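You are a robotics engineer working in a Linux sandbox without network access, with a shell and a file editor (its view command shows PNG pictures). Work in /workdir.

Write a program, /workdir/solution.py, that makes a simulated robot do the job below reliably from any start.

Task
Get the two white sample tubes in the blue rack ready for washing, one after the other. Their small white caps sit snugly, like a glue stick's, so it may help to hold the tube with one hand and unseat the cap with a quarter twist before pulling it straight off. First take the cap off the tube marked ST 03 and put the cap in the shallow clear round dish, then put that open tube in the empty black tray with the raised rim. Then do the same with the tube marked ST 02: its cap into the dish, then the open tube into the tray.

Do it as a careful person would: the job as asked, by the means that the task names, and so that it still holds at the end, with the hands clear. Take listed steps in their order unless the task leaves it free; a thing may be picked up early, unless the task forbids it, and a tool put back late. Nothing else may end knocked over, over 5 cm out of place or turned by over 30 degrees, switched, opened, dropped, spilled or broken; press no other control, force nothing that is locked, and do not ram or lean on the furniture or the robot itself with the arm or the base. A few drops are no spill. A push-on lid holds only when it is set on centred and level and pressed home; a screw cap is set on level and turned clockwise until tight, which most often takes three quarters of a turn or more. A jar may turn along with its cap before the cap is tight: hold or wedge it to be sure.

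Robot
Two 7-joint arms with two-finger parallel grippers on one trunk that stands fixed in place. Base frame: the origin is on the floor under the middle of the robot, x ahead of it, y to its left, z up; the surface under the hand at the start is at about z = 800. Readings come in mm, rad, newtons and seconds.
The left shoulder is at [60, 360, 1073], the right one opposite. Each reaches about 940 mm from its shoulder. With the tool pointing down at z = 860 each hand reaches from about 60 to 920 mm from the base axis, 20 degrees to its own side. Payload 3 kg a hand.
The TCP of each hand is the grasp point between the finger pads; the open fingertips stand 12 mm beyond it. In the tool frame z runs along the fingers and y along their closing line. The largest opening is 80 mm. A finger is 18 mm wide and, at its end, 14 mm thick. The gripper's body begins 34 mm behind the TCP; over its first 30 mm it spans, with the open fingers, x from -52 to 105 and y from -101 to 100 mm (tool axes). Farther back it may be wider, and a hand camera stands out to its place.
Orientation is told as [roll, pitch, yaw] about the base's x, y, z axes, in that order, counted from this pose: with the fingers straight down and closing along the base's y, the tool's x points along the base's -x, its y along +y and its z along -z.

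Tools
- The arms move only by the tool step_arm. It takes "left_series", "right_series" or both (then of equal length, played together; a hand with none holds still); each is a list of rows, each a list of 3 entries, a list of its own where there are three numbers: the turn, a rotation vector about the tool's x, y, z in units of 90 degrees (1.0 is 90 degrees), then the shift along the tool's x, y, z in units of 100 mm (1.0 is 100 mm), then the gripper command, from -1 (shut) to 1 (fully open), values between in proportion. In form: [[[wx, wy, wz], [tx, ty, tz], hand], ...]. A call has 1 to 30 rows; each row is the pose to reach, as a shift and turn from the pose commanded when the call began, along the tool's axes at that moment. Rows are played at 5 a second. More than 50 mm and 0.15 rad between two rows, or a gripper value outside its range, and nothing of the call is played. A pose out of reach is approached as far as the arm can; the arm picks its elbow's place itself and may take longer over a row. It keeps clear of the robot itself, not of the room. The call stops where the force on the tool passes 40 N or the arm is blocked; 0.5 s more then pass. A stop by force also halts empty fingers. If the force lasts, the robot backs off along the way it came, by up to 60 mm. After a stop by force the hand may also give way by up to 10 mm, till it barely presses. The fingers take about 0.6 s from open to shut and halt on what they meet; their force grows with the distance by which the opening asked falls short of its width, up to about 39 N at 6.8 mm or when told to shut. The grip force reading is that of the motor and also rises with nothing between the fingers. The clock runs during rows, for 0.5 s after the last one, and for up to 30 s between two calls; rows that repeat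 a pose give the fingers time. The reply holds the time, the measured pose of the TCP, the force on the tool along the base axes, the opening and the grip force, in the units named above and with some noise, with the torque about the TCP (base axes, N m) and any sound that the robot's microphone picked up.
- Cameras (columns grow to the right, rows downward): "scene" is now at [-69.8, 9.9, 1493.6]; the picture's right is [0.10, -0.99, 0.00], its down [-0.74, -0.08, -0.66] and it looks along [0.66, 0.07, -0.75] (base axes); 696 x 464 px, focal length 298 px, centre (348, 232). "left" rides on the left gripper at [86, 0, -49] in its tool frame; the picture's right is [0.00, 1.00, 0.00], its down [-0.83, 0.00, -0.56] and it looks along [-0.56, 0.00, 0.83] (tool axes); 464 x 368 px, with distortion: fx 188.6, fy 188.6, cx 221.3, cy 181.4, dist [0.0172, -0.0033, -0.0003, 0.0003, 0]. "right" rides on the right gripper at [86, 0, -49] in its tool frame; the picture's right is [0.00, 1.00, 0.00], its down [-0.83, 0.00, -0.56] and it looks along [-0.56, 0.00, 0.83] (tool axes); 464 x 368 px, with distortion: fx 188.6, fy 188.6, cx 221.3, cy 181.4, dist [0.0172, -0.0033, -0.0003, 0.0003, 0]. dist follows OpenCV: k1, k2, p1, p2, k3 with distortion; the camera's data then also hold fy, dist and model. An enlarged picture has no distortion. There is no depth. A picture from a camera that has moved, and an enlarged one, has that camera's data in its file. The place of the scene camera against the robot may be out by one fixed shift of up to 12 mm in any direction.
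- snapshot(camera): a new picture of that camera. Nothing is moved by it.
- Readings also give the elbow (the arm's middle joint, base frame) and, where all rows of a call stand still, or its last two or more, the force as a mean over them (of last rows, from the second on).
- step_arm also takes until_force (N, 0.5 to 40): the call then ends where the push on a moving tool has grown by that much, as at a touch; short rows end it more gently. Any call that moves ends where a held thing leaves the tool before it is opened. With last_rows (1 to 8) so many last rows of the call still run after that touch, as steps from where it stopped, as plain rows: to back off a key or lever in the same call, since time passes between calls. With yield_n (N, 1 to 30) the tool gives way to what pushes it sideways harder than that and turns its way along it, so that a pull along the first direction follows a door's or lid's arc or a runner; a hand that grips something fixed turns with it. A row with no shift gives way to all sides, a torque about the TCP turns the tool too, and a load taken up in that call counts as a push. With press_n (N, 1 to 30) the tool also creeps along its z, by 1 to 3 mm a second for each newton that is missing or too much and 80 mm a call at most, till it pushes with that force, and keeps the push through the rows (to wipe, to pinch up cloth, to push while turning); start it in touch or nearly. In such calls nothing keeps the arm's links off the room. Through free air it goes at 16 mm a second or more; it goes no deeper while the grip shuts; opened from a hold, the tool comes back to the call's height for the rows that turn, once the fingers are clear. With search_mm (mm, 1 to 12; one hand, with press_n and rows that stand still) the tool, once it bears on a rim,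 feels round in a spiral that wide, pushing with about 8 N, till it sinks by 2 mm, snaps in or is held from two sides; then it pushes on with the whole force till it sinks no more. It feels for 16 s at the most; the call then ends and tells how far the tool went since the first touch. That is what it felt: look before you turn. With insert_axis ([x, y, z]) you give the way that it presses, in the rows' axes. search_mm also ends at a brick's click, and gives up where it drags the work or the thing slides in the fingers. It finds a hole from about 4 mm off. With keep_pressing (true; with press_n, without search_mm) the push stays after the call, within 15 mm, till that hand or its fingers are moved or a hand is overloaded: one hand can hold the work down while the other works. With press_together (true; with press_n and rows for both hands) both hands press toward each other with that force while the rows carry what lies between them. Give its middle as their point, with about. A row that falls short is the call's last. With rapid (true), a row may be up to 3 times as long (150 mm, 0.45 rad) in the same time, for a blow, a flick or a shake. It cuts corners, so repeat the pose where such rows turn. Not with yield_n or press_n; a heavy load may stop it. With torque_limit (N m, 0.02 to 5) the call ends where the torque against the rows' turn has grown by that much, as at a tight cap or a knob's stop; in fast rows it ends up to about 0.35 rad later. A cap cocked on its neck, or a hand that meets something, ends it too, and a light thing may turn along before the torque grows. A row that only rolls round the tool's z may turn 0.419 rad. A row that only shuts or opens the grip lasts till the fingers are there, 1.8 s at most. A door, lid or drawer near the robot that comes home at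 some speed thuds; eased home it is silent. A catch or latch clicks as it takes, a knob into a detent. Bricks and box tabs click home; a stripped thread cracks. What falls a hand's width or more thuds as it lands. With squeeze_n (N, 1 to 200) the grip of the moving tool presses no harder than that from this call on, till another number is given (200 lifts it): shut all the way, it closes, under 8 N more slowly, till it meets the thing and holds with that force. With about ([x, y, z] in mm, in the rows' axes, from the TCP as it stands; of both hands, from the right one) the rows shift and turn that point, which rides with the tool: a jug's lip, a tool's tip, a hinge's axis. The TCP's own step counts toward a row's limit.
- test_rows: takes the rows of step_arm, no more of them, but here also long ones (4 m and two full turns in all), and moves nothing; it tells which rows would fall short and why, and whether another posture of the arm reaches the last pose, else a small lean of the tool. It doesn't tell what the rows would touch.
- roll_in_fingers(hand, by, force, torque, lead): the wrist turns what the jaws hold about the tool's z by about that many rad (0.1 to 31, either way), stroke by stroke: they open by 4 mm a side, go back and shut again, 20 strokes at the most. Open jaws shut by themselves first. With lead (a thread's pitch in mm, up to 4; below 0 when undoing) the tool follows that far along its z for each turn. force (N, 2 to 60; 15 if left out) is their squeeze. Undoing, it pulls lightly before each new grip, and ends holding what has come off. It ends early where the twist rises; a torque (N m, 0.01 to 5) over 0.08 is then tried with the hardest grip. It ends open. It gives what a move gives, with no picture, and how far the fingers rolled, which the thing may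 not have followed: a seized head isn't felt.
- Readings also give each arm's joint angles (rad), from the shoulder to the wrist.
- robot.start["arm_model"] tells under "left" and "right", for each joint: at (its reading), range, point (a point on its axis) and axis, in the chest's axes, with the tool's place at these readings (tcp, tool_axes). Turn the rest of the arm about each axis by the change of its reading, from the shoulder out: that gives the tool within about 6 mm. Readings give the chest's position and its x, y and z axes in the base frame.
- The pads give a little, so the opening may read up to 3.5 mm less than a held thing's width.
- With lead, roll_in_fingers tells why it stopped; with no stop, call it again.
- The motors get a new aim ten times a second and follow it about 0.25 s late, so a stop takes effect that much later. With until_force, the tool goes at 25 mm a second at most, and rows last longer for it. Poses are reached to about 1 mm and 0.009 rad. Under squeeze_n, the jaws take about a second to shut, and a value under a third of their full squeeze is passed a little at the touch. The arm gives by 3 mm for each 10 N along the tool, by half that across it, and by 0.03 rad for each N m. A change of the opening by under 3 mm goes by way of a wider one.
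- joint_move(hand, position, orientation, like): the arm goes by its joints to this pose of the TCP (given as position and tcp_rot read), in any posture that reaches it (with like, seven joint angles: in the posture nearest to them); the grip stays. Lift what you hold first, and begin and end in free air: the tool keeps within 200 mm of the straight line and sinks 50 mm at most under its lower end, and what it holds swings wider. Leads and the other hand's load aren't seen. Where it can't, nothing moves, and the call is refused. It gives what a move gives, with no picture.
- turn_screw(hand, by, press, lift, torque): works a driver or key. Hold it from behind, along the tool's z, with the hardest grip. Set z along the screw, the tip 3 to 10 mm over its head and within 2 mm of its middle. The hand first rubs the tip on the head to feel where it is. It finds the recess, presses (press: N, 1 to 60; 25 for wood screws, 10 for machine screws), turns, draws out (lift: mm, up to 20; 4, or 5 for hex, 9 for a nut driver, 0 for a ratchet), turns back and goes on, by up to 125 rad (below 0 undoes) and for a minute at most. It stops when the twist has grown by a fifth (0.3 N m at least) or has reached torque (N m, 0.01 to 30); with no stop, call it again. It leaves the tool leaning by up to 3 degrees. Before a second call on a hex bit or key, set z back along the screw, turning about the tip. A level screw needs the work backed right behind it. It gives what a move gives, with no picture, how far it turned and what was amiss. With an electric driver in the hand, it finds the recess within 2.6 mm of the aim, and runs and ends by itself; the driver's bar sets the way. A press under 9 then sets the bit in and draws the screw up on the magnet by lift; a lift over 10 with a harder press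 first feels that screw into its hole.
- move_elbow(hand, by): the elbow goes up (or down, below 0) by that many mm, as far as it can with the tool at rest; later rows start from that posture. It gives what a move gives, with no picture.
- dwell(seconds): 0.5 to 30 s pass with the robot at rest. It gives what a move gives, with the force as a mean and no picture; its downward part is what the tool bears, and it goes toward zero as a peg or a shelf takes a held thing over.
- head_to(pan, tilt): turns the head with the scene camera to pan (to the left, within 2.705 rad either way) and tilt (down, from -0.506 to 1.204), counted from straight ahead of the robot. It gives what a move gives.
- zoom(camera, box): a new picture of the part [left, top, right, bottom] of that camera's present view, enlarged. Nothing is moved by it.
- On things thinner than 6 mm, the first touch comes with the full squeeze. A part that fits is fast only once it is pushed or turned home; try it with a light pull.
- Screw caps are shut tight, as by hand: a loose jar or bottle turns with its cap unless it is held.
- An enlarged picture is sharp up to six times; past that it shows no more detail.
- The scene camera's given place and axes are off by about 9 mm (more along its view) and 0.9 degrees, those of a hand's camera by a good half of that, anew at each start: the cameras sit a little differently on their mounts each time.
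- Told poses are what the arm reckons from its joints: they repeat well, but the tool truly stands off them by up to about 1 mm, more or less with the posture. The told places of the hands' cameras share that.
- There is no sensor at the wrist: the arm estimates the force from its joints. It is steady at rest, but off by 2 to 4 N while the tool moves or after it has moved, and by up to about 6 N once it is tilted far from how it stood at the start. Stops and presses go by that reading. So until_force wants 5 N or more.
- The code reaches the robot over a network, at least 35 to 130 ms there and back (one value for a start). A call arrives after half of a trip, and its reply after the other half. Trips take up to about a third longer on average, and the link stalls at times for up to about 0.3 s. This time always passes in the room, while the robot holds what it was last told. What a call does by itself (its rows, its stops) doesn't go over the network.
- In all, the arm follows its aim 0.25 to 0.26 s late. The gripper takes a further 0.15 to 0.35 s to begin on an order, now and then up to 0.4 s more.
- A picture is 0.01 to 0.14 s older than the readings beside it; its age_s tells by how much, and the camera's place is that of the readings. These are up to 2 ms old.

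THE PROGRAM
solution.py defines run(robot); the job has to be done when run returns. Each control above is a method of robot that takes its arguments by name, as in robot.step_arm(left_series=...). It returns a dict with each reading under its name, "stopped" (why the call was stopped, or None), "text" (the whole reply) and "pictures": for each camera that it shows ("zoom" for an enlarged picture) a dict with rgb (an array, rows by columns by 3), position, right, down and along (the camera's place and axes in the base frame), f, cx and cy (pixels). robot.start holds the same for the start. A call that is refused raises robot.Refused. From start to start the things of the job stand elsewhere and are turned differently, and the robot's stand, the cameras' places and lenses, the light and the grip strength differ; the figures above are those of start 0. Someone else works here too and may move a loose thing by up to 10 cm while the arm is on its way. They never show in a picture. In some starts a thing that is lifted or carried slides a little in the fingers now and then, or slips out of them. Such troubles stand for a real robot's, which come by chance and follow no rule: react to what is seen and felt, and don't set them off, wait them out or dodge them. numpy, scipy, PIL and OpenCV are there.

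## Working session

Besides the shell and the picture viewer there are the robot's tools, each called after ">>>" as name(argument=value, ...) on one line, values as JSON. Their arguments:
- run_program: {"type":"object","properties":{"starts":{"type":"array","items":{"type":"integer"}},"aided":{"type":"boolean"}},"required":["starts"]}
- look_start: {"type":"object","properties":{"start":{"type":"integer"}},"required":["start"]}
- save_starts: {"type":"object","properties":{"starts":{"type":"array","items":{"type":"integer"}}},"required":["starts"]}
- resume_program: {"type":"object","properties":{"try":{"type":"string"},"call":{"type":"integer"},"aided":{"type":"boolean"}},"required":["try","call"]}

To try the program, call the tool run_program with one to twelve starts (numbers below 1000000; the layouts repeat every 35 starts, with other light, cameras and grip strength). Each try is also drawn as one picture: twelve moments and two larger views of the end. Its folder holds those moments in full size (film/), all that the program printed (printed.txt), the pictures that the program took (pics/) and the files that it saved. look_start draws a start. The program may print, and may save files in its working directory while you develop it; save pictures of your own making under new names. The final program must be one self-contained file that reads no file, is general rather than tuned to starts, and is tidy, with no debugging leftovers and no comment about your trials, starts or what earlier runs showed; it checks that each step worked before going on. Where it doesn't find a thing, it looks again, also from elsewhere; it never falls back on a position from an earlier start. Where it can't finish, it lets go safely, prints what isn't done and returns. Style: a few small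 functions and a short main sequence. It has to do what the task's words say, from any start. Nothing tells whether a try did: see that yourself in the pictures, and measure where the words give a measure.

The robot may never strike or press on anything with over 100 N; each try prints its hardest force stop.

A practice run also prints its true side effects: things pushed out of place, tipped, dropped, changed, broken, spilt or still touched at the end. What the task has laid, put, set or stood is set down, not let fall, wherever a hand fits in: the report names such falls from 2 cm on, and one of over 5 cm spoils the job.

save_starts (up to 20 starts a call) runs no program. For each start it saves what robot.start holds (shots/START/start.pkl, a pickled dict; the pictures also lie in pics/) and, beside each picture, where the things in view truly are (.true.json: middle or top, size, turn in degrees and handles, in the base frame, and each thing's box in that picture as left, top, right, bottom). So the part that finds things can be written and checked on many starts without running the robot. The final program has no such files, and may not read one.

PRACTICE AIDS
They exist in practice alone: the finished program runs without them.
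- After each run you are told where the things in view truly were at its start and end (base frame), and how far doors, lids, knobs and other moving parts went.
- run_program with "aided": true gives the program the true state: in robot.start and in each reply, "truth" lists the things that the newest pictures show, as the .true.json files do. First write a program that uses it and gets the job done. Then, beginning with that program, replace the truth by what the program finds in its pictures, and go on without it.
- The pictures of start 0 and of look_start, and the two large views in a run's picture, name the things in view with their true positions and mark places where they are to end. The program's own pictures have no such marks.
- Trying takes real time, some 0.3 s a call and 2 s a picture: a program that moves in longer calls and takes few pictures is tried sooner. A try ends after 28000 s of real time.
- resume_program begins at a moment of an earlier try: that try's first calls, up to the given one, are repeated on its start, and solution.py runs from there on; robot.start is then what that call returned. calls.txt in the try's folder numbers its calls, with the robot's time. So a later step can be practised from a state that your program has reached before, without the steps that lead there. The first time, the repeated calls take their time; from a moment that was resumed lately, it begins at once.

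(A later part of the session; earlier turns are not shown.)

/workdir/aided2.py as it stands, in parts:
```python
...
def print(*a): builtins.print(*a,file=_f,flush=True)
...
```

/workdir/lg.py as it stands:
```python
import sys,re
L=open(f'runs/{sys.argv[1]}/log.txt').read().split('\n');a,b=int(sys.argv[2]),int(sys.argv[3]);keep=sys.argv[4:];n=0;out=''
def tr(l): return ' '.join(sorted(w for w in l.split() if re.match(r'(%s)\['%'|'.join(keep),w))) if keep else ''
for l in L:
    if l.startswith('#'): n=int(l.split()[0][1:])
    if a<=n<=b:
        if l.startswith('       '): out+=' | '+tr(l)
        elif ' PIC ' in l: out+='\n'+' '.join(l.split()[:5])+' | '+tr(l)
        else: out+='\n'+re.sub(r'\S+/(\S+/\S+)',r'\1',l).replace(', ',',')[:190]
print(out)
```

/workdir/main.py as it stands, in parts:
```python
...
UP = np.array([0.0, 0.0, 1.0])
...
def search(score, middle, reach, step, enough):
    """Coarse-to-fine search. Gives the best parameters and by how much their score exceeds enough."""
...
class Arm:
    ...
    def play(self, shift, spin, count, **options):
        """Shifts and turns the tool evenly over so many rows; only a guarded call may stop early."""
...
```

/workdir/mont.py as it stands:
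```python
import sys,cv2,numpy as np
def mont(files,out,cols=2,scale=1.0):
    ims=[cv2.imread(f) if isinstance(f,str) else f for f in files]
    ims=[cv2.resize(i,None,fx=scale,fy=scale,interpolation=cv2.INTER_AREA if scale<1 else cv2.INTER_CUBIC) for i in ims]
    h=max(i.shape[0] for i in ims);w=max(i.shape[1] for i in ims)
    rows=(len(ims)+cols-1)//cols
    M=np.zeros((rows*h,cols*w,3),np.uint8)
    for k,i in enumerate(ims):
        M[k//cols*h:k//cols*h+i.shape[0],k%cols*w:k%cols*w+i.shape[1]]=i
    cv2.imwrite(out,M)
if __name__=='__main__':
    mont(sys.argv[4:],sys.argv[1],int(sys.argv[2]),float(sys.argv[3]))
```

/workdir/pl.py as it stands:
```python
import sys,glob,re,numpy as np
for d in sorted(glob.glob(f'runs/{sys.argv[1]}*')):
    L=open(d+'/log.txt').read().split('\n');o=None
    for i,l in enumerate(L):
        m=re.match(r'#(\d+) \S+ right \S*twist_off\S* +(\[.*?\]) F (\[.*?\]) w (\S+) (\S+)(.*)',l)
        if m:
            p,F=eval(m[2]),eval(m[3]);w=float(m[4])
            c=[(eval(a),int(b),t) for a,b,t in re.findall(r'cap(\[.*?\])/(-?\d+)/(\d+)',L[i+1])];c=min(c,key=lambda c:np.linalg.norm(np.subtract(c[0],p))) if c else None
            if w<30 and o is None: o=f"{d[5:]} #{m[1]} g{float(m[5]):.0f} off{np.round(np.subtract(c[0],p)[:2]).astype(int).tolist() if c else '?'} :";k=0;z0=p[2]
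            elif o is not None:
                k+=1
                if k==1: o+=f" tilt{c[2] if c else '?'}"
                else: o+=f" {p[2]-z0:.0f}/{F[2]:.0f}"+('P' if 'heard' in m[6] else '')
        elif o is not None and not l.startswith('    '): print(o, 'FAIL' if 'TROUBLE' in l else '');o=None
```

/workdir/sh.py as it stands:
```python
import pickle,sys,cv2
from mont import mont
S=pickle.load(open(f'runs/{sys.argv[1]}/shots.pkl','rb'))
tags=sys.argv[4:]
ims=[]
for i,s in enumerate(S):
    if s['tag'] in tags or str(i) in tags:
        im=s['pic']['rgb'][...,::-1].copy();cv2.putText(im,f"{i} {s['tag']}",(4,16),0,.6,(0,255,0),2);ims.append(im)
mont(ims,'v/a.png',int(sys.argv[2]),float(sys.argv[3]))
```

>>> run_program(starts=[46,47,48,49,50,51,52,53,54,55,56,57], aided=true)

```text
start 46: the program ran to its end; ended at 267 s after 226 calls; force stops 0; side effects: none; picture: runs/024_start46/film.png
truly, at the start (base frame, mm): sample tube middle [634.0, -164.0, 903.0], turned -105.0 degrees; petri dish middle [383.0, -350.0, 807.0], turned 143.0 degrees; black tube tray top [430.0, 315.0, 802.0], turned 88.0 degrees; sample tube middle [634.0, -98.0, 903.0], turned -80.0 degrees; tube cap middle [634.0, -164.0, 995.0], turned -105.0 degrees; tube cap middle [634.0, -98.0, 995.0], turned -80.0 degrees; blue tube rack middle [630.0, -65.0, 819.0], turned -90.0 degrees; crust crumb middle [619.0, 287.0, 804.0], turned -37.0 degrees; crust crumb middle [684.0, 298.0, 804.0], turned 28.0 degrees; crust crumb middle [605.0, 259.0, 804.0], turned -71.0 degrees; crust crumb middle [654.0, 371.0, 804.0], turned 0.0 degrees; crust crumb middle [657.0, 415.0, 804.0], turned -38.0 degrees
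truly, at the end (base frame, mm): sample tube middle [432.0, 356.0, 817.0], turned -91.0 degrees; petri dish middle [385.0, -350.0, 807.0], turned 140.0 degrees; black tube tray top [430.0, 315.0, 802.0], turned 88.0 degrees; sample tube middle [429.0, 285.0, 817.0], turned -93.0 degrees; black tube tray middle [430.0, 315.0, 812.0], turned 88.0 degrees; tube cap middle [401.0, -348.0, 812.0], turned -102.0 degrees; tube cap middle [378.0, -351.0, 812.0], turned -132.0 degrees
truly, parts that move: tester power switch turns from 0 (shut) to 18 (open) degrees: -0 at the start, -0 to -0 on the way, -0 at the end; green test button slides from 0 (shut) to 4 (open) mm: -0 at the start, -0 to -0 on the way, -0 at the end; tester lid turns from 0 (shut) to 100 (open) degrees: -0 at the start, -0 to -0 on the way, -0 at the end; vent valve turns from 0 (shut) to 90 (open) degrees: 0 at the start, 0 to 0 on the way, 0 at the end

start 47: the program ran to its end; ended at 271 s after 230 calls; force stops 0; side effects: none; picture: runs/024_start47/film.png
truly, at the start (base frame, mm): sample tube middle [634.0, -164.0, 903.0], turned -105.0 degrees; petri dish middle [507.0, -497.0, 807.0], turned -37.0 degrees; black tube tray top [418.0, 238.0, 802.0], turned 97.0 degrees; sample tube middle [634.0, -98.0, 903.0], turned -80.0 degrees; tube cap middle [634.0, -164.0, 995.0], turned -105.0 degrees; tube cap middle [634.0, -98.0, 995.0], turned -80.0 degrees; crust crumb middle [619.0, 287.0, 804.0], turned -37.0 degrees; crust crumb middle [684.0, 298.0, 804.0], turned 28.0 degrees; black tube tray middle [418.0, 238.0, 812.0], turned 97.0 degrees; crust crumb middle [657.0, 415.0, 804.0], turned -38.0 degrees
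truly, at the end (base frame, mm): sample tube middle [415.0, 265.0, 817.0], turned -87.0 degrees; petri dish middle [507.0, -497.0, 807.0], turned -37.0 degrees; black tube tray top [418.0, 238.0, 802.0], turned 97.0 degrees; sample tube middle [423.0, 205.0, 817.0], turned -84.0 degrees; black tube tray middle [418.0, 238.0, 812.0], turned 97.0 degrees; tube cap middle [494.0, -493.0, 812.0], turned -135.0 degrees; tube cap middle [519.0, -492.0, 812.0], turned -94.0 degrees
truly, parts that move: tester power switch turns from 0 (shut) to 18 (open) degrees: -0 at the start, -0 to -0 on the way, -0 at the end; green test button slides from 0 (shut) to 4 (open) mm: -0 at the start, -0 to -0 on the way, -0 at the end; tester lid turns from 0 (shut) to 100 (open) degrees: -0 at the start, -0 to -0 on the way, -0 at the end; vent valve turns from 0 (shut) to 90 (open) degrees: 0 at the start, 0 to 0 on the way, 0 at the end; bench scale tare button slides from 0 (shut) to 2 (open) mm: -0 at the start, -0 to -0 on the way, -0 at the end

start 48: the program ran to its end; ended at 292 s after 232 calls; force stops 0; side effects: none; picture: runs/024_start48/film.png
truly, at the start (base frame, mm): sample tube middle [684.0, -114.0, 903.0], turned -105.0 degrees; petri dish middle [512.0, -37.0, 807.0], turned -63.0 degrees; black tube tray top [472.0, 215.0, 802.0], turned 53.0 degrees; sample tube middle [684.0, -48.0, 903.0], turned -80.0 degrees; tube cap middle [684.0, -114.0, 995.0], turned -105.0 degrees; tube cap middle [684.0, -48.0, 995.0], turned -80.0 degrees; crust crumb middle [669.0, 337.0, 804.0], turned -37.0 degrees; crust crumb middle [734.0, 348.0, 804.0], turned 28.0 degrees; crust crumb middle [704.0, 421.0, 804.0], turned 0.0 degrees;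 black tube tray middle [472.0, 215.0, 812.0], turned 53.0 degrees
truly, at the end (base frame, mm): sample tube middle [493.0, 241.0, 817.0], turned 52.0 degrees; petri dish middle [516.0, -39.0, 807.0], turned -67.0 degrees; black tube tray top [472.0, 215.0, 802.0], turned 53.0 degrees; sample tube middle [471.0, 387.0, 825.0], turned 0.0 degrees; black tube tray middle [472.0, 215.0, 812.0], turned 53.0 degrees
truly, parts that move: tester power switch turns from 0 (shut) to 18 (open) degrees: -0 at the start, -0 to -0 on the way, -0 at the end; green test button slides from 0 (shut) to 4 (open) mm: -0 at the start, -0 to -0 on the way, -0 at the end; tester lid turns from 0 (shut) to 100 (open) degrees: -0 at the start, -0 to -0 on the way, -0 at the end; vent valve turns from 0 (shut) to 90 (open) degrees: 0 at the start, 0 to 0 on the way, 0 at the end
Stopped: it found no way there; nothing moved. Not done: put ST 02 in the tray

start 49: the program ran to its end; ended at 257 s after 207 calls; force stops 0; side effects: none; picture: runs/024_start49/film.png
truly, at the start (base frame, mm): sample tube middle [634.0, -114.0, 903.0], turned -105.0 degrees; petri dish middle [696.0, -238.0, 807.0], turned -161.0 degrees; black tube tray top [423.0, 411.0, 802.0], turned 99.0 degrees; sample tube middle [634.0, -48.0, 903.0], turned -80.0 degrees; tube cap middle [634.0, -114.0, 995.0], turned -105.0 degrees; tube cap middle [634.0, -48.0, 995.0], turned -80.0 degrees; crust crumb middle [619.0, 337.0, 804.0], turned -37.0 degrees; crust crumb middle [605.0, 309.0, 804.0], turned -71.0 degrees; tester power switch middle [836.0, -253.0, 891.0], turned to -0.0 degrees (shut 0.0, open 18.0); crust crumb middle [684.0, 348.0, 804.0], turned 28.0 degrees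; crust crumb middle [657.0, 465.0, 804.0], turned -38.0 degrees; black tube tray middle [423.0, 411.0, 812.0], turned 99.0 degrees; green test button middle [838.0, -410.0, 890.0], slid to -0.0 (shut 0.0, open 4.0); blue tube rack middle [630.0, -15.0, 819.0], turned -90.0 degrees; flat pebble middle [829.0, 389.0, 808.0], turned -107.0 degrees
truly, at the end (base frame, mm): sample tube middle [591.0, 248.0, 825.0], turned -67.0 degrees; petri dish middle [696.0, -238.0, 807.0], turned -161.0 degrees; black tube tray top [423.0, 411.0, 802.0], turned 99.0 degrees; sample tube middle [636.0, -49.0, 903.0], turned -80.0 degrees; black tube tray middle [423.0, 411.0, 812.0], turned 99.0 degrees; crust crumb middle [619.0, 337.0, 804.0], turned -37.0 degrees; crust crumb middle [605.0, 309.0, 804.0], turned -71.0 degrees; crust crumb middle [654.0, 421.0, 804.0], turned 0.0 degrees; crust crumb middle [657.0, 465.0, 804.0], turned -38.0 degrees; crust crumb middle [655.0, 297.0, 803.0], turned 88.0 degrees; crust crumb middle [664.0, 312.0, 803.0], turned 82.0 degrees; crust crumb middle [684.0, 348.0, 804.0], turned 28.0 degrees; tube cap middle [636.0, -49.0, 995.0], turned -80.0 degrees; grey rock core middle [645.0, -451.0, 809.0], turned -90.0 degrees
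truly, parts that move: tester power switch turns from 0 (shut) to 18 (open) degrees: -0 at the start, -0 to -0 on the way, -0 at the end; green test button slides from 0 (shut) to 4 (open) mm: -0 at the start, -0 to -0 on the way, -0 at the end; tester lid turns from 0 (shut) to 100 (open) degrees: -0 at the start, -0 to -0 on the way, -0 at the end; vent valve turns from 0 (shut) to 90 (open) degrees: 0 at the start, 0 to 0 on the way, 0 at the end
Stopped: the left hand met something on its way down. Not done: put ST 03 in the tray; take the cap off ST 02; put the cap of ST 02 in the dish; put ST 02 in the tray

start 50: the program ran to its end; ended at 298 s after 278 calls; force stops 0; side effects: none; picture: runs/024_start50/film.png
truly, at the start (base frame, mm): sample tube middle [734.0, -164.0, 903.0], turned -105.0 degrees; petri dish middle [583.0, -291.0, 807.0], turned 21.0 degrees; black tube tray top [510.0, 249.0, 802.0], turned 40.0 degrees; sample tube middle [734.0, -98.0, 903.0], turned -80.0 degrees; tube cap middle [734.0, -164.0, 995.0], turned -105.0 degrees; tube cap middle [734.0, -98.0, 995.0], turned -80.0 degrees; black tube tray middle [510.0, 249.0, 812.0], turned 40.0 degrees
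truly, at the end (base frame, mm): sample tube middle [533.0, 273.0, 817.0], turned 38.0 degrees; petri dish middle [583.0, -291.0, 807.0], turned 21.0 degrees; black tube tray top [510.0, 249.0, 802.0], turned 40.0 degrees; sample tube middle [873.0, -104.0, 815.0], turned -25.0 degrees; black tube tray middle [510.0, 249.0, 812.0], turned 40.0 degrees; tube cap middle [570.0, -285.0, 812.0], turned -135.0 degrees; tube cap middle [598.0, -289.0, 812.0], turned -113.0 degrees
truly, parts that move: tester power switch turns from 0 (shut) to 18 (open) degrees: -0 at the start, -0 to -0 on the way, -0 at the end; green test button slides from 0 (shut) to 4 (open) mm: -0 at the start, -0 to -0 on the way, -0 at the end; tester lid turns from 0 (shut) to 100 (open) degrees: -0 at the start, -0 to -0 on the way, -0 at the end; vent valve turns from 0 (shut) to 90 (open) degrees: 0 at the start, 0 to 0 on the way, 0 at the end
Stopped: it found no way there; nothing moved. Not done: put ST 02 in the tray

start 51: the program ran to its end; ended at 317 s after 265 calls; force stops 0; side effects: none; picture: runs/024_start51/film.png
truly, at the start (base frame, mm): sample tube middle [684.0, -164.0, 903.0], turned -105.0 degrees; petri dish middle [729.0, -335.0, 807.0], turned -176.0 degrees; black tube tray top [459.0, 148.0, 802.0], turned 79.0 degrees; sample tube middle [684.0, -98.0, 903.0], turned -80.0 degrees; tube cap middle [684.0, -98.0, 995.0], turned -80.0 degrees; tube cap middle [684.0, -164.0, 995.0], turned -105.0 degrees; crust crumb middle [655.0, 259.0, 804.0], turned -71.0 degrees; crust crumb middle [669.0, 287.0, 804.0], turned -37.0 degrees; crust crumb middle [734.0, 298.0, 804.0], turned 28.0 degrees; crust crumb middle [704.0, 371.0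, 804.0], turned 0.0 degrees; blue tube rack middle [680.0, -65.0, 819.0], turned -90.0 degrees; black tube tray middle [459.0, 148.0, 812.0], turned 79.0 degrees
truly, at the end (base frame, mm): sample tube middle [463.0, 180.0, 817.0], turned -99.0 degrees; petri dish middle [730.0, -333.0, 807.0], turned -176.0 degrees; black tube tray top [459.0, 148.0, 802.0], turned 79.0 degrees; sample tube middle [450.0, 114.0, 817.0], turned -101.0 degrees
truly, parts that move: tester power switch turns from 0 (shut) to 18 (open) degrees: -0 at the start, -0 to -0 on the way, -0 at the end; green test button slides from 0 (shut) to 4 (open) mm: -0 at the start, -0 to -0 on the way, -0 at the end; tester lid turns from 0 (shut) to 100 (open) degrees: -0 at the start, -0 to -0 on the way, -0 at the end; vent valve turns from 0 (shut) to 90 (open) degrees: 0 at the start, 0 to 0 on the way, 0 at the end

start 52: the program ran to its end; ended at 270 s after 224 calls; force stops 0; side effects: none; picture: runs/024_start52/film.png
truly, at the start (base frame, mm): sample tube middle [634.0, -114.0, 903.0], turned -105.0 degrees; petri dish middle [474.0, 26.0, 807.0], turned -136.0 degrees; black tube tray top [410.0, 315.0, 802.0], turned -68.0 degrees; sample tube middle [634.0, -48.0, 903.0], turned -80.0 degrees; tube cap middle [634.0, -114.0, 995.0], turned -105.0 degrees; tube cap middle [634.0, -48.0, 995.0], turned -80.0 degrees; crust crumb middle [619.0, 337.0, 804.0], turned -37.0 degrees; blue tube rack middle [630.0, -15.0, 819.0], turned -90.0 degrees; crust crumb middle [684.0, 348.0, 804.0], turned 28.0 degrees; grey rock core middle [645.0, -451.0, 809.0], turned -90.0 degrees; tester power switch middle [836.0, -253.0, 891.0], turned to -0.0 degrees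 (shut 0.0, open 18.0); crust crumb middle [654.0, 421.0, 804.0], turned 0.0 degrees
truly, at the end (base frame, mm): sample tube middle [397.0, 348.0, 817.0], turned -68.0 degrees; petri dish middle [475.0, 25.0, 807.0], turned -136.0 degrees; black tube tray top [410.0, 315.0, 802.0], turned -68.0 degrees; sample tube middle [424.0, 282.0, 817.0], turned -68.0 degrees; black tube tray middle [410.0, 315.0, 812.0], turned -68.0 degrees; grey rock core middle [645.0, -451.0, 809.0], turned -90.0 degrees
truly, parts that move: tester power switch turns from 0 (shut) to 18 (open) degrees: -0 at the start, -0 to -0 on the way, -0 at the end; green test button slides from 0 (shut) to 4 (open) mm: -0 at the start, -0 to -0 on the way, -0 at the end; tester lid turns from 0 (shut) to 100 (open) degrees: -0 at the start, -0 to -0 on the way, -0 at the end; vent valve turns from 0 (shut) to 90 (open) degrees: 0 at the start, 0 to 0 on the way, 0 at the end

start 53: the program ran to its end; ended at 126 s after 132 calls; force stops 0; side effects: tube is still touched; picture: runs/024_start53/film.png
truly, at the start (base frame, mm): sample tube middle [734.0, -114.0, 903.0], turned -105.0 degrees; petri dish middle [471.0, -368.0, 807.0], turned 12.0 degrees; black tube tray top [508.0, 372.0, 802.0], turned -102.0 degrees; sample tube middle [734.0, -48.0, 903.0], turned -80.0 degrees; tube cap middle [734.0, -114.0, 995.0], turned -105.0 degrees; tube cap middle [734.0, -48.0, 995.0], turned -80.0 degrees; black tube tray middle [508.0, 372.0, 812.0], turned -102.0 degrees
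truly, at the end (base frame, mm): sample tube middle [583.0, 28.0, 1002.0], turned -97.0 degrees; petri dish middle [471.0, -368.0, 807.0], turned 12.0 degrees; sample tube middle [735.0, -49.0, 903.0], turned -80.0 degrees; tube cap middle [735.0, -49.0, 995.0], turned -80.0 degrees; blue tube rack middle [731.0, -16.0, 819.0], turned -90.0 degrees; tube cap middle [461.0, -366.0, 812.0], turned -138.0 degrees
truly, parts that move: tester power switch turns from 0 (shut) to 18 (open) degrees: -0 at the start, -0 to -0 on the way, -0 at the end; green test button slides from 0 (shut) to 4 (open) mm: -0 at the start, -0 to -0 on the way, -0 at the end; tester lid turns from 0 (shut) to 100 (open) degrees: -0 at the start, -0 to -0 on the way, -0 at the end; vent valve turns from 0 (shut) to 90 (open) degrees: 0 at the start, 0 to 0 on the way, 0 at the end
Stopped: it found no way there; nothing moved. Not done: put ST 03 in the tray; take the cap off ST 02; put the cap of ST 02 in the dish; put ST 02 in the tray
Not done: take the hands clear

start 54: the program ran to its end; ended at 69 s after 93 calls; force stops 0; side effects: none; picture: runs/024_start54/film.png
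truly, at the start (base frame, mm): sample tube middle [734.0, -214.0, 903.0], turned -105.0 degrees; petri dish middle [578.0, -338.0, 807.0], turned 16.0 degrees; black tube tray top [536.0, 74.0, 802.0], turned 11.0 degrees; sample tube middle [734.0, -148.0, 903.0], turned -80.0 degrees; tube cap middle [734.0, -148.0, 995.0], turned -80.0 degrees; tube cap middle [734.0, -214.0, 995.0], turned -105.0 degrees; black tube tray middle [536.0, 74.0, 812.0], turned 11.0 degrees; crust crumb middle [784.0, 248.0, 804.0], turned 28.0 degrees; blue tube rack middle [730.0, -115.0, 819.0], turned -90.0 degrees
truly, at the end (base frame, mm): sample tube middle [734.0, -214.0, 903.0], turned -105.0 degrees; petri dish middle [578.0, -338.0, 807.0], turned 16.0 degrees; black tube tray top [536.0, 74.0, 802.0], turned 11.0 degrees; sample tube middle [734.0, -148.0, 903.0], turned -80.0 degrees; tube cap middle [734.0, -214.0, 995.0], turned -105.0 degrees; tube cap middle [734.0, -148.0, 995.0], turned -80.0 degrees
truly, parts that move: tester power switch turns from 0 (shut) to 18 (open) degrees: -0 at the start, -0 to -0 on the way, -0 at the end; green test button slides from 0 (shut) to 4 (open) mm: -0 at the start, -0 to -0 on the way, -0 at the end
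Stopped: the tube is not where it was seen. Not done: read the labels; take the cap off ST 03; put the cap of ST 03 in the dish; put ST 03 in the tray; take the cap off ST 02; put the cap of ST 02 in the dish; put ST 02 in the tray

start 55: the program ran to its end; ended at 254 s after 223 calls; force stops 0; side effects: none; picture: runs/024_start55/film.png
truly, at the start (base frame, mm): sample tube middle [684.0, -164.0, 903.0], turned -105.0 degrees; petri dish middle [416.0, -423.0, 807.0], turned 41.0 degrees; black tube tray top [477.0, 319.0, 802.0], turned -5.0 degrees; sample tube middle [684.0, -98.0, 903.0], turned -80.0 degrees; tube cap middle [684.0, -164.0, 995.0], turned -105.0 degrees; tube cap middle [684.0, -98.0, 995.0], turned -80.0 degrees; black tube tray middle [477.0, 319.0, 812.0], turned -5.0 degrees; crust crumb middle [734.0, 298.0, 804.0], turned 28.0 degrees
truly, at the end (base frame, mm): sample tube middle [444.0, 320.0, 817.0], turned -5.0 degrees; petri dish middle [416.0, -424.0, 807.0], turned 42.0 degrees; black tube tray top [477.0, 319.0, 802.0], turned -5.0 degrees; sample tube middle [514.0, 315.0, 817.0], turned -8.0 degrees; black tube tray middle [477.0, 319.0, 812.0], turned -5.0 degrees; tube cap middle [428.0, -423.0, 812.0], turned -89.0 degrees; tube cap middle [404.0, -421.0, 812.0], turned -135.0 degrees; crust crumb middle [669.0, 287.0, 804.0], turned -37.0 degrees; crust crumb middle [655.0, 259.0, 804.0], turned -71.0 degrees; crust crumb middle [704.0, 371.0, 804.0], turned 0.0 degrees; crust crumb middle [707.0, 415.0, 804.0], turned -38.0 degrees
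truly, parts that move: tester power switch turns from 0 (shut) to 18 (open) degrees: -0 at the start, -0 to -0 on the way, -0 at the end; green test button slides from 0 (shut) to 4 (open) mm: -0 at the start, -0 to -0 on the way, -0 at the end; tester lid turns from 0 (shut) to 100 (open) degrees: -0 at the start, -0 to -0 on the way, -0 at the end; vent valve turns from 0 (shut) to 90 (open) degrees: 0 at the start, 0 to 0 on the way, 0 at the end

start 56: the program ran to its end; ended at 252 s after 224 calls; force stops 0; side effects: none; picture: runs/024_start56/film.png
truly, at the start (base frame, mm): sample tube middle [684.0, -164.0, 903.0], turned -105.0 degrees; petri dish middle [434.0, -248.0, 807.0], turned -24.0 degrees; black tube tray top [451.0, 35.0, 802.0], turned 21.0 degrees; sample tube middle [684.0, -98.0, 903.0], turned -80.0 degrees; tube cap middle [684.0, -98.0, 995.0], turned -80.0 degrees; tube cap middle [684.0, -164.0, 995.0], turned -105.0 degrees; black tube tray middle [451.0, 35.0, 812.0], turned 21.0 degrees; blue tube rack middle [680.0, -65.0, 819.0], turned -90.0 degrees; crust crumb middle [669.0, 287.0, 804.0], turned -37.0 degrees; crust crumb middle [734.0, 298.0, 804.0], turned 28.0 degrees; grey rock core middle [695.0, -501.0, 809.0], turned -90.0 degrees; crust crumb middle [704.0, 371.0, 804.0], turned 0.0 degrees
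truly, at the end (base frame, mm): sample tube middle [424.0, 19.0, 817.0], turned 23.0 degrees; petri dish middle [434.0, -249.0, 807.0], turned -24.0 degrees; black tube tray top [451.0, 35.0, 802.0], turned 21.0 degrees; sample tube middle [484.0, 43.0, 817.0], turned 20.0 degrees; tube cap middle [447.0, -245.0, 812.0], turned -93.0 degrees; tube cap middle [422.0, -245.0, 812.0], turned -135.0 degrees; crust crumb middle [655.0, 259.0, 804.0], turned -71.0 degrees
truly, parts that move: tester power switch turns from 0 (shut) to 18 (open) degrees: -0 at the start, -0 to -0 on the way, -0 at the end; green test button slides from 0 (shut) to 4 (open) mm: -0 at the start, -0 to -0 on the way, -0 at the end; tester lid turns from 0 (shut) to 100 (open) degrees: -0 at the start, -0 to -0 on the way, -0 at the end

start 57: the program ran to its end; ended at 245 s after 227 calls; force stops 0; side effects: tube is still touched; picture: runs/024_start57/film.png
truly, at the start (base frame, mm): sample tube middle [734.0, -114.0, 903.0], turned -105.0 degrees; petri dish middle [599.0, -318.0, 807.0], turned -19.0 degrees; black tube tray top [523.0, 241.0, 802.0], turned 13.0 degrees; sample tube middle [734.0, -48.0, 903.0], turned -80.0 degrees; tube cap middle [734.0, -114.0, 995.0], turned -105.0 degrees; tube cap middle [734.0, -48.0, 995.0], turned -80.0 degrees; black tube tray middle [523.0, 241.0, 812.0], turned 13.0 degrees; crust crumb middle [719.0, 337.0, 804.0], turned -37.0 degrees; crust crumb middle [784.0, 348.0, 804.0], turned 28.0 degrees
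truly, at the end (base frame, mm): sample tube middle [485.0, 231.0, 817.0], turned 15.0 degrees; petri dish middle [599.0, -317.0, 807.0], turned -19.0 degrees; sample tube middle [567.0, 61.0, 1000.0], turned -73.0 degrees; blue tube rack middle [732.0, -17.0, 819.0], turned -89.0 degrees; black tube tray middle [523.0, 241.0, 812.0], turned 13.0 degrees; crust crumb middle [814.0, 238.0, 803.0], turned -87.0 degrees; crust crumb middle [877.0, 141.0, 803.0], turned 41.0 degrees; crust crumb middle [835.0, 259.0, 801.0], turned 26.0 degrees; tube cap middle [587.0, -314.0, 812.0], turned -134.0 degrees; tube cap middle [614.0, -317.0, 812.0], turned -92.0 degrees
truly, parts that move: tester power switch turns from 0 (shut) to 18 (open) degrees: -0 at the start, -0 to -0 on the way, -0 at the end; green test button slides from 0 (shut) to 4 (open) mm: -0 at the start, -0 to -0 on the way, -0 at the end; tester lid turns from 0 (shut) to 100 (open) degrees: -0 at the start, -0 to -0 on the way, -0 at the end; vent valve turns from 0 (shut) to 90 (open) degrees: 0 at the start, 0 to 0 on the way, 0 at the end
Stopped: it found no way there; nothing moved. Not done: put ST 02 in the tray
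Not done: take the hands clear
```

```bash
cd /workdir; cat > sm.py <<'E'
import sys,glob,re,pickle,numpy as np
for d in sorted(glob.glob(f'runs/{sys.argv[1]}*'),key=lambda d:int(d.split('start')[1])):
    L=open(d+'/log.txt').read().split('\n');last='';notes=[];T={};g=0
    for i,l in enumerate(L):
        if l.startswith('#'): last=l.split()[0]
        cur={}
        for n,c,y,t in re.findall(r'(tube|cap|dish|tray|rack)(\[.*?\])/(-?\d+)/(\d+)',l): cur.setdefault(n,[]).append((np.array(eval(c)),int(y),int(t)))
        for n,v in cur.items():
            if n in('dish','tray','rack') and n in T and np.linalg.norm(T[n][0][0]-v[0][0])>12: notes.append(f'{last} MOVED {n} {T[n][0][0]} -> {v[0][0]}')
            if len(v)==(2 if n in('tube','cap') else 1): T[n]=v;T.setdefault(n+'0',v)
        if 'grip_tube/fingers' in l: g=l.split(' w ')[1].split()[1]
        if l.startswith('TROUBLE'): notes.append(last+' '+l[:150])
        elif l.startswith('CRASH'): notes+=L[-8:]
        elif 'heard' in l and 'pop' not in l: notes.append(l[:200])
        elif 'STOP' in l and not('put_tube/lower' in l and 818<eval(re.search(r'\[.*?\]',l)[0])[2]<826): notes.append(l[:200])
    n=sum(' dwell ' in l for l in L);o=''
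    if all(k in T for k in('tray','dish','cap','tube','rack')):
        c,y,_=T['tray'][0];a=np.radians(y);R=np.array([[np.cos(a),np.sin(a)],[-np.sin(a),np.cos(a)]])
        o=' tubes '+' '.join(f"{np.round(R@(t[0]-c)[:2]).astype(int).tolist()}z{t[0][2]}" for t in T['tube'])+' caps '+' '.join(f"r{np.linalg.norm((t[0]-T['dish'][0][0])[:2]):.0f}z{t[0][2]}t{t[2]}" for t in T['cap'])+' moved '+' '.join(f"{k}{np.linalg.norm(T[k][0][0]-T[k+'0'][0][0]):.0f}" for k in('rack','dish','tray'))
    print('==',d[5:],'g',g,o,f'dwells {n}' if n else '',open(d+'/printed.txt').read().strip()[:120])
    for x in notes: print('     ',x)
E
python sm.py 024; python pl.py 024 | awk '{print $1,$3,$4,$5,$7,NF-7,$NF}' | column -c 200
```

```text
== 024_start46 g 31.1  tubes [41, -1]z817 [-30, 0]z817 caps r16z812t0 r7z812t0 moved rack3 dish2 tray0  
== 024_start47 g 21.7  tubes [27, 0]z817 [-33, -1]z817 caps r14z812t0 r13z812t0 moved rack4 dish0 tray0  
      #226 265.1 left put_tube/lower  [432.3, 206.5, 817.7] F [-0.6, -0.4, 3.1] w 17.0 22.3 STOP stopped in row 11 (left hand): the force on the tool changed by as much as was asked; the commanded pose now 
== 024_start48 g 22.6  tubes [33, -1]z817 [137, 104]z825 caps r18z812t0 r12z812t0 moved rack1 dish4 tray0  Stopped: it found no way there; nothing moved. Not done: put ST 02 in the tray
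      #221 287.1 left finish/lower  [470.1, 399.4, 828.5] F [2.2, 1.1, -1.1] w 17.0 22.8 STOP stopped in row 8 (left hand): the force on the tool changed by as much as was asked; the commanded pose now li
== 024_start49 g 40.0  tubes [-187, -140]z825 [-488, -138]z903 caps r198z995t0 r9z813t0 moved rack1 dish0 tray0  Stopped: the left hand met something on its way down. Not done: put ST 03 in the tray; take the cap off ST 02; put the c
      #124 127.6 left over_tray/swing_over/jump joint_move [536.1, 352.5, 984.1] F [2.2, 0.3, 3.3] w 0.0 27.9 STOP stopped (left hand): the held thing left the tool; the commanded pose is now the measured o
      #124 TROUBLE stopped (left hand): the held thing left the tool; the commanded pose is now the measured one
      #151 169.8 left take_tube/pick_up_tube/lower  [599.1, 249.7, 826.7] F [0.0, 0.0, 0.7] w 40.5 0.0 STOP stopped in row 9 (left hand): the force on the tool changed by as much as was asked; the commanded
      #151 TROUBLE the left hand met something on its way down
      #178 210.8 left take_tube/pick_up_tube/lower  [598.1, 249.3, 826.7] F [0.2, 1.0, 0.9] w 40.5 0.1 STOP stopped in row 10 (left hand): the force on the tool changed by as much as was asked; the commande
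      #178 TROUBLE the left hand met something on its way down
      #205 253.2 left take_tube/pick_up_tube/lower  [598.7, 249.2, 826.8] F [1.1, 0.3, 1.7] w 40.5 0.5 STOP stopped in row 9 (left hand): the force on the tool changed by as much as was asked; the commanded
      #205 TROUBLE the left hand met something on its way down
== 024_start50 g 22.9  tubes [33, 4]z817 [51, -504]z815 caps r14z812t0 r15z812t0 moved rack4 dish0 tray0  Stopped: it found no way there; nothing moved. Not done: put ST 02 in the tray
      #220 235.5 left put_tube/take_tube  [732.0, -102.9, 991.9] F [0.1, -4.6, -3.2] w 16.1 22.9 STOP stopped in row 3 (left hand): the force on the tool changed by as much as was asked; the commanded pose 
      #221 TROUBLE the tube slid in the fingers
== 024_start51 g 34.1  tubes [32, 2]z817 [-35, 2]z817 caps r13z813t0 r14z813t0 moved rack3 dish2 tray0  
      #39 TROUBLE the two labels are not found
      #58 TROUBLE the two labels are not found
== 024_start52 g 39.0  tubes [-35, 0]z817 [36, 1]z817 caps r11z812t0 r16z812t0 moved rack2 dish1 tray0  
== 024_start53 g 31.7  tubes [320, 145]z1002 [365, 310]z903 caps r414z995t0 r10z812t0 moved rack1 dish0 tray0  Stopped: it found no way there; nothing moved. Not done: put ST 03 in the tray; take the cap off ST 02; put the cap of S
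== 024_start54 g 0  tubes [139, -320]z903 [152, -256]z903 caps r199z995t0 r246z995t0 moved rack0 dish0 tray0  Stopped: the tube is not where it was seen. Not done: read the labels; take the cap off ST 03; put the cap of ST 03 in t
      #42 TROUBLE the tube is not where it was seen
      #64 TROUBLE the tube is not where it was seen
      #88 TROUBLE the tube is not where it was seen
== 024_start55 g 42.0  tubes [-33, -2]z817 [37, -1]z817 caps r12z812t0 r12z812t0 moved rack3 dish1 tray0  
== 024_start56 g 32.1  tubes [-31, -5]z817 [34, -4]z817 caps r14z812t0 r13z812t0 moved rack2 dish1 tray0  
== 024_start57 g 38.7  tubes [-39, -1]z817 [2, -185]z1000 caps r12z812t0 r15z812t0 moved rack3 dish1 tray0  Stopped: it found no way there; nothing moved. Not done: put ST 02 in the tray
Not done: take the hands clearbash: column: command not found
```

```bash
cd /workdir && python lg.py 024_start50 212 224 tube rack; python lg.py 024_start51 25 39 rack| cut -c1-150; python lg.py 024_start54 25 46 rack | cut -c1-150; python lg.py 024_start53 122 132 tube; grep -n -i "refus\|no way" runs/024_start53/calls.txt | head -3; tail -5 runs/024_start53/calls.txt
```

```text
#213 228.9 left find_tube/inspect  [650.9,-101.2,920.1] F [1.4,-4.8,-2.6] w 50.2 0.1  | rack[732,-68,819]/-89/0 tube[533,273,817]/38/94 tube[734,-101,903]/-72/0
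#214 PIC 54 left take_tube/find_tube/inspect | rack[732,-68,819]/-89/0 tube[533,273,817]/38/94 tube[734,-101,903]/-72/0
   FIT fit_standing [735.36,-102.24,903.75] 0.22
   FIT fit_standing [735.36,-102.24,903.5] 0.25
#216 231.0 left take_tube/grip_tube  [731.5,-103.2,913.7] F [-1.0,-3.0,-4.0] w 50.2 0.1  | rack[732,-68,819]/-89/0 tube[533,273,817]/38/94 tube[734,-101,903]/-72/0
#217 232.6 left grip_tube/fingers  [731.8,-102.7,913.5] F [-0.3,-3.4,-4.2] w 16.9 22.9  | rack[732,-68,819]/-89/0 tube[533,273,817]/38/94 tube[734,-103,903]/-70/0
#218 234.3 left put_tube/take_tube  [731.6,-103.4,992.5] F [1.2,-3.6,-3.9] w 16.1 23.8  | rack[732,-68,819]/-89/0 tube[533,273,817]/38/94 tube[734,-104,933]/-68/0
#219 PIC 55 left put_tube/take_tube | rack[732,-68,819]/-89/0 tube[533,273,817]/38/94 tube[734,-104,933]/-68/0
   FIT fit_held [-59.62,0.0,1.5] 0.11
#220 235.5 left put_tube/take_tube  [732.0,-102.9,991.9] F [0.1,-4.6,-3.2] w 16.1 22.9 STOP stopped in row 3 (left hand): the force on the tool changed by as much as was asked; the commanded | rack[732,-68,819]/-89/0 tube[533,273,817]/38/94 tube[734,-103,933]/-68/1
#221 236.8 left take_tube/fingers  [731.9,-102.9,992.0] F [0.0,-4.4,-3.0] w 50.2 0.1  | rack[732,-68,819]/-89/0 tube[533,273,817]/38/94 tube[869,-101,815]/-26/94
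TROUBLE the tube slid in the fingers
#222 238.6 left park_left/leave_rack  [614.3,-103.0,1012.4] F [0.6,-4.1,-3.2] w 50.2 0.0  | rack[732,-68,819]/-89/0 tube[533,273,817]/38/94 tube[873,-104,815]/-25/94
#223 240.1 left park_left/leave_rack  [570.4,-19.0,1009.8] F [0.7,-2.9,-1.8] w 50.2 0.2  | rack[732,-68,819]/-89/0 tube[533,273,817]/38/94 tube[873,-104,815]/-25/94
#224 244.1 left park_left/jump joint_move [469.8,400.0,1180.1] F [1.2,-2.2,-0.6] w 50.2 0.0  | tube[533,273,817]/38/94 tube[873,-104,815]/-25/94

#25 11.5 right survey/overview head_to [480.0,-400.2,1219.7] F [0.0,1.2,-0.6] w 79.9 0.1  | 
#26 PIC 11 scene scan_rack/survey/overview | 
   FIT fit_rack [668.5,-49.0,1.6] 0.06
   FIT fit_rack [670.0,2.25,1.57] -0.03
#27 15.6 left scan_rack/jump joint_move [498.1,10.5,1009.9] F [-1.6,0.9,-0.4] w 79.9 0.0  | rack[680,-65,819]/-90/0
#28 17.1 left scan_rack/fingers  [498.4,10.6,1009.8] F [-1.4,1.1,-0.1] w 49.9 0.1  | rack[680,-65,819]/-90/0
#29 18.7 left read_labels/scan_rack  [543.6,21.0,921.1] F [-1.8,0.6,0.4] w 49.9 0.0  | rack[680,-65,819]/-90/0
#30 PIC 12 left read_labels/scan_rack | rack[680,-65,819]/-90/0
#32 20.4 left read_labels/scan_rack  [543.8,-118.9,918.7] F [-0.4,2.0,0.9] w 49.9 0.2  | rack[680,-65,819]/-90/0
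#33 PIC 13 left read_labels/scan_rack | rack[680,-65,819]/-90/0
   FIT fit_standing [683.58,-165.22,902.25] 0.29
   FIT fit_standing [684.36,-98.99,902.75] 0.34
   FIT fit_standing [682.64,-29.76,903.0] -0.18
   FIT fit_standing [664.42,62.22,896.25] -0.25
#35 22.1 left read_labels/inspect  [598.0,-165.4,919.7] F [-1.8,1.4,0.3] w 49.9 0.1  | rack[680,-65,819]/-90/0
#36 PIC 14 left read_labels/inspect | rack[680,-65,819]/-90/0
   FIT fit_standing [705.08,-166.97,898.25] 0.21
   FIT fit_standing [705.08,-166.97,898.25] 0.21
   FIT three_lead -0.01
#38 23.6 left read_labels/inspect  [600.1,-98.8,920.2] F [-0.6,-1.4,0.6] w 49.9 0.0  | rack[680,-65,819]/-90/0
#39 PIC 15 left read_labels/inspect | rack[680,-65,819]/-90/0
   FIT fit_standing [684.11,-98.99,903.0] 0.34
   FIT fit_standing [684.11,-98.99,903.0] 0.34
   FIT three_lead -0.35
TROUBLE the two labels are not found

#25 10.4 right survey/overview head_to [480.3,-400.0,1219.6] F [-1.1,-1.5,0.2] w 80.1 0.2  | 
#26 PIC 11 scene scan_rack/survey/overview | 
   FIT fit_rack [767.5,-134.5,-1.58] 0.12
#27 14.2 left scan_rack/jump joint_move [596.9,-74.6,1009.7] F [0.6,-0.1,0.7] w 80.1 0.1  | rack[730,-115,819]/-90/0
#28 15.5 left scan_rack/fingers  [596.9,-74.4,1009.9] F [0.1,-0.4,0.8] w 50.1 0.0  | rack[730,-115,819]/-90/0
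#29 17.1 left read_labels/scan_rack  [642.7,-64.5,920.8] F [3.4,-1.0,1.2] w 50.1 0.2  | rack[730,-115,819]/-90/0
#30 PIC 12 left read_labels/scan_rack | rack[730,-115,819]/-90/0
#32 18.6 left read_labels/scan_rack  [642.3,-203.7,919.3] F [1.5,1.2,1.6] w 50.1 0.0  | rack[730,-115,819]/-90/0
#33 PIC 13 left read_labels/scan_rack | rack[730,-115,819]/-90/0
   FIT fit_standing [732.22,-213.74,903.75] 0.29
   FIT fit_standing [732.16,-148.0,903.25] 0.33
   FIT fit_standing [779.34,-130.75,894.75] 0.0
   FIT fit_standing [753.28,-3.51,905.75] -0.19
#35 19.8 left read_labels/inspect  [647.1,-214.2,920.5] F [1.7,0.1,0.9] w 50.1 0.1  | rack[730,-115,819]/-90/0
#36 PIC 14 left read_labels/inspect | rack[730,-115,819]/-90/0
   FIT fit_standing [729.47,-213.74,903.25] 0.39
   FIT fit_standing [729.47,-213.74,903.25] 0.39
   FIT three_lead 0.23
#38 21.4 left read_labels/inspect  [647.4,-148.3,920.2] F [2.5,0.0,0.4] w 50.1 0.0  | rack[730,-115,819]/-90/0
#39 PIC 15 left read_labels/inspect | rack[730,-115,819]/-90/0
   FIT fit_standing [732.91,-147.5,903.25] 0.35
   FIT fit_standing [732.91,-147.5,903.25] 0.35
   FIT three_lead -0.34
#41 22.8 left read_labels/inspect  [694.2,-130.2,919.1] F [0.4,-1.5,1.9] w 50.1 0.1  | rack[730,-115,819]/-90/0
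#42 PIC 16 left read_labels/inspect | rack[730,-115,819]/-90/0
   FIT fit_standing [793.59,-121.25,915.5] -0.05
   FIT fit_standing [793.59,-121.25,891.5] -0.29
TROUBLE the tube is not where it was seen
#44 24.1 left park_left/leave_rack  [643.1,-130.4,940.0] F [3.2,0.0,-0.1] w 50.1 0.1  | rack[730,-115,819]/-90/0
#45 25.7 left park_left/leave_rack  [597.4,-74.4,1010.5] F [0.4,-1.4,-0.7] w 50.1 0.1  | rack[730,-115,819]/-90/0
#46 28.7 left park_left/jump joint_move [469.9,399.9,1179.7] F [1.8,0.2,-0.9] w 50.1 0.0  | 

#122 PIC 34 left put_tube/take_tube | tube[732,-116,983]/-97/0 tube[735,-49,903]/-80/0
   FIT fit_held [-10.62,0.0,1.5] 0.15
#123 123.8 left take_tube/leave_rack  [631.8,-115.5,1012.5] F [2.5,0.6,2.8] w 17.6 31.2  | tube[633,-116,1003]/-97/0 tube[735,-49,903]/-80/0
#124 125.5 left take_tube/leave_rack  [586.5,28.9,1011.2] F [1.6,2.6,1.7] w 17.6 30.8  | tube[583,29,1002]/-97/29 tube[735,-49,903]/-80/0
END

120 120.3 s step_arm
121 122.1 s step_arm
122 122.2 s snapshot
123 123.8 s step_arm
124 125.5 s step_arm
```

```bash
cd /workdir && python lg.py 022_start42 218 222 rack tube; python sh.py 024_start50 3 1.3 52 55 51; cat > exp.py <<'E'

def run(robot):
    L=Arm(robot,'left');L.grip=-1;seat=L.position
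    for k in range(12): L.play(4*UP,0*UP,2)
    robot.snapshot(camera='left')
    for k in range(12):
        if L.play(-4*UP,0*UP,2,until_force=8)['stopped']: break
E
cat main.py exp.py dev.py > solution.py
```

```text
#218 257.2 left grip_tube/fingers  [690.4,-106.2,913.1] F [-1.5,-2.1,-4.7] w 17.8 24.9  | rack[690,-73,819]/-87/0 tube[448,110,817]/0/94 tube[695,-106,904]/-42/0
#219 259.1 left put_tube/take_tube  [690.1,-106.5,993.2] F [-1.4,-3.3,-6.0] w 16.1 24.7  | rack[690,-73,819]/-87/0 tube[448,110,817]/0/94 tube[692,-106,926]/-25/1
#220 PIC 50 left put_tube/take_tube | rack[690,-73,819]/-87/0 tube[448,110,817]/0/94 tube[692,-106,926]/-25/1
   FIT fit_held [12.38,0.0,1.5] 0.04
#221 260.7 left take_tube/leave_rack  [567.4,-106.6,1013.0] F [-1.9,-2.5,-5.5] w 15.7 24.5  | rack[646,-74,819]/-100/0 tube[448,110,817]/0/94 tube[570,-106,946]/-25/2
#222 262.3 left take_tube/leave_rack  [521.9,-8.5,1010.0] F [-0.5,-0.7,-3.1] w 15.7 24.9  | rack[646,-74,819]/-100/0 tube[448,110,817]/0/94 tube[492,-8,950]/-27/27
```

>>> resume_program(try="024_start50", call=217, aided=true)

```text
start 50: the program ran to its end; ended at 250 s after 21 calls; force stops 0; side effects: tube is still touched; picture: runs/025_start50/film.png
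truly, at the start (base frame, mm): sample tube middle [734.0, -164.0, 903.0], turned -105.0 degrees; petri dish middle [583.0, -291.0, 807.0], turned 21.0 degrees; black tube tray top [510.0, 249.0, 802.0], turned 40.0 degrees; sample tube middle [734.0, -98.0, 903.0], turned -80.0 degrees; tube cap middle [734.0, -164.0, 995.0], turned -105.0 degrees; tube cap middle [734.0, -98.0, 995.0], turned -80.0 degrees; black tube tray middle [510.0, 249.0, 812.0], turned 40.0 degrees
truly, at the end (base frame, mm): sample tube middle [520.0, 291.0, 829.0], turned 42.0 degrees; petri dish middle [584.0, -292.0, 807.0], turned 21.0 degrees; sample tube middle [737.0, -101.0, 933.0], turned -68.0 degrees; blue tube rack middle [732.0, -68.0, 819.0], turned -89.0 degrees; tube cap middle [598.0, -288.0, 812.0], turned -112.0 degrees; crust crumb middle [877.0, 91.0, 803.0], turned 41.0 degrees; tube cap middle [571.0, -285.0, 812.0], turned -136.0 degrees; tester power switch middle [936.0, -303.0, 891.0], turned to -0.0 degrees (shut 0.0, open 18.0); crust crumb middle [814.0, 188.0, 803.0], turned -87.0 degrees; crust crumb middle [835.0, 209.0, 801.0], turned 26.0 degrees; pebble middle [967.0, 180.0, 804.0], turned -122.0 degrees; pebble middle [1109.0, 7.0, 806.0], turned -133.0 degrees; green test button middle [938.0, -460.0, 890.0], slid to -0.0 (shut 0.0, open 4.0); grey rock core middle [745.0, -501.0, 809.0], turned -90.0 degrees; crust crumb middle [1039.0, 154.0, 804.0], turned 31.0 degrees; vacuum seal tester middle [1000.0, -420.0, 868.0], turned -90.0 degrees
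truly, parts that move: tester power switch turns from 0 (shut) to 18 (open) degrees: -0 at the start, -0 to -0 on the way, -0 at the end; green test button slides from 0 (shut) to 4 (open) mm: -0 at the start, -0 to -0 on the way, -0 at the end; tester lid turns from 0 (shut) to 100 (open) degrees: -0 at the start, -0 to -0 on the way, -0 at the end; vent valve turns from 0 (shut) to 90 (open) degrees: 0 at the start, 0 to 0 on the way, 0 at the end
```

```bash
cd /workdir && python lg.py $(ls runs | tail -1) 0 30 tube rack
```

```text
#1 232.0 left   [731.8,-102.5,917.0] F [1.1,-4.0,-5.8] w 16.9 23.0  | rack[732,-68,819]/-89/0 tube[520,291,829]/42/87 tube[734,-103,907]/-70/0
#2 232.9 left   [732.1,-103.3,921.1] F [1.9,-2.8,-5.2] w 16.9 23.2  | rack[732,-68,819]/-89/0 tube[520,291,829]/42/87 tube[734,-103,911]/-70/0
#3 233.9 left   [732.2,-103.3,925.0] F [1.1,-4.2,-4.6] w 16.9 22.3  | rack[732,-68,819]/-89/0 tube[520,291,829]/42/87 tube[734,-103,915]/-70/0
#4 234.8 left   [732.1,-103.1,929.6] F [0.7,-3.9,-3.9] w 16.9 23.2  | rack[732,-68,819]/-89/0 tube[520,291,829]/42/87 tube[734,-103,920]/-70/0
#5 235.8 left   [731.9,-102.8,932.9] F [0.3,-4.8,-5.0] w 16.9 22.9  | rack[732,-68,819]/-89/0 tube[520,291,829]/42/87 tube[734,-103,923]/-70/0
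#6 236.7 left   [731.8,-102.8,937.4] F [0.7,-4.8,-5.5] w 16.9 23.4  | rack[732,-68,819]/-89/0 tube[520,291,829]/42/87 tube[734,-103,927]/-70/0
#7 237.7 left   [731.8,-102.5,941.5] F [0.1,-4.5,-4.9] w 16.9 22.6  | rack[732,-68,819]/-89/0 tube[520,291,829]/42/87 tube[734,-103,932]/-70/0
#8 238.6 left   [732.0,-102.9,945.4] F [0.4,-4.0,-5.1] w 16.9 23.0  | rack[732,-68,819]/-89/0 tube[520,291,829]/42/87 tube[734,-103,935]/-70/0
#9 239.6 left   [732.0,-102.9,949.2] F [0.4,-4.5,-5.1] w 16.9 22.9  | rack[732,-68,819]/-89/0 tube[520,291,829]/42/87 tube[734,-103,939]/-70/0
#10 240.5 left   [732.0,-102.8,953.7] F [1.3,-4.4,-5.2] w 16.9 22.8  | rack[732,-68,819]/-89/0 tube[520,291,829]/42/87 tube[734,-103,944]/-70/0
#11 241.4 left   [731.8,-102.7,956.7] F [0.6,-5.5,-5.3] w 16.9 23.2  | rack[732,-68,819]/-89/0 tube[520,291,829]/42/87 tube[734,-103,947]/-70/0
#12 242.4 left   [731.2,-102.7,961.4] F [0.2,-4.7,-4.6] w 16.9 23.3  | rack[732,-68,819]/-89/0 tube[520,291,829]/42/87 tube[734,-103,951]/-70/0
#13 PIC 0 left tube[520,291,829]/42/87 | rack[732,-68,819]/-89/0 tube[520,291,829]/42/87 tube[734,-103,951]/-70/0
#14 243.4 left   [731.7,-102.8,957.3] F [0.5,-4.4,-3.1] w 16.9 22.9  | rack[732,-68,819]/-89/0 tube[520,291,829]/42/87 tube[734,-103,947]/-70/0
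#15 244.3 left   [731.9,-102.8,953.5] F [0.8,-4.8,-2.4] w 16.9 23.4  | rack[732,-68,819]/-89/0 tube[520,291,829]/42/87 tube[734,-103,944]/-70/0
#16 245.3 left   [731.7,-103.0,949.6] F [1.4,-4.1,-2.8] w 16.9 22.8  | rack[732,-68,819]/-89/0 tube[520,291,829]/42/87 tube[734,-103,936]/-68/0
#17 246.2 left   [731.7,-103.1,946.5] F [0.3,-3.7,-0.2] w 16.9 23.1  | rack[732,-68,819]/-89/0 tube[520,291,829]/42/87 tube[734,-103,933]/-68/0
#18 247.2 left   [732.3,-102.4,946.2] F [0.3,-2.7,6.6] w 16.9 23.4  | rack[732,-68,819]/-89/0 tube[520,291,829]/42/87 tube[735,-103,933]/-68/1
#19 248.1 left   [733.2,-102.0,946.1] F [0.4,-1.6,13.5] w 16.9 23.4  | rack[732,-68,819]/-89/0 tube[520,291,829]/42/87 tube[736,-102,933]/-68/1
#20 249.1 left   [734.2,-101.1,945.4] F [1.8,-0.9,20.2] w 17.2 23.3  | rack[732,-68,819]/-89/0 tube[520,291,829]/42/87 tube[737,-101,933]/-68/2
#21 250.3 left   [734.6,-100.9,942.7] F [-0.1,-3.0,-4.1] w 17.2 22.6 STOP stopped in row 2 (left hand): the force on the tool changed by as much as was asked; the commanded pose now li | rack[732,-68,819]/-89/0 tube[520,291,829]/42/87 tube[737,-101,933]/-68/3
END
```

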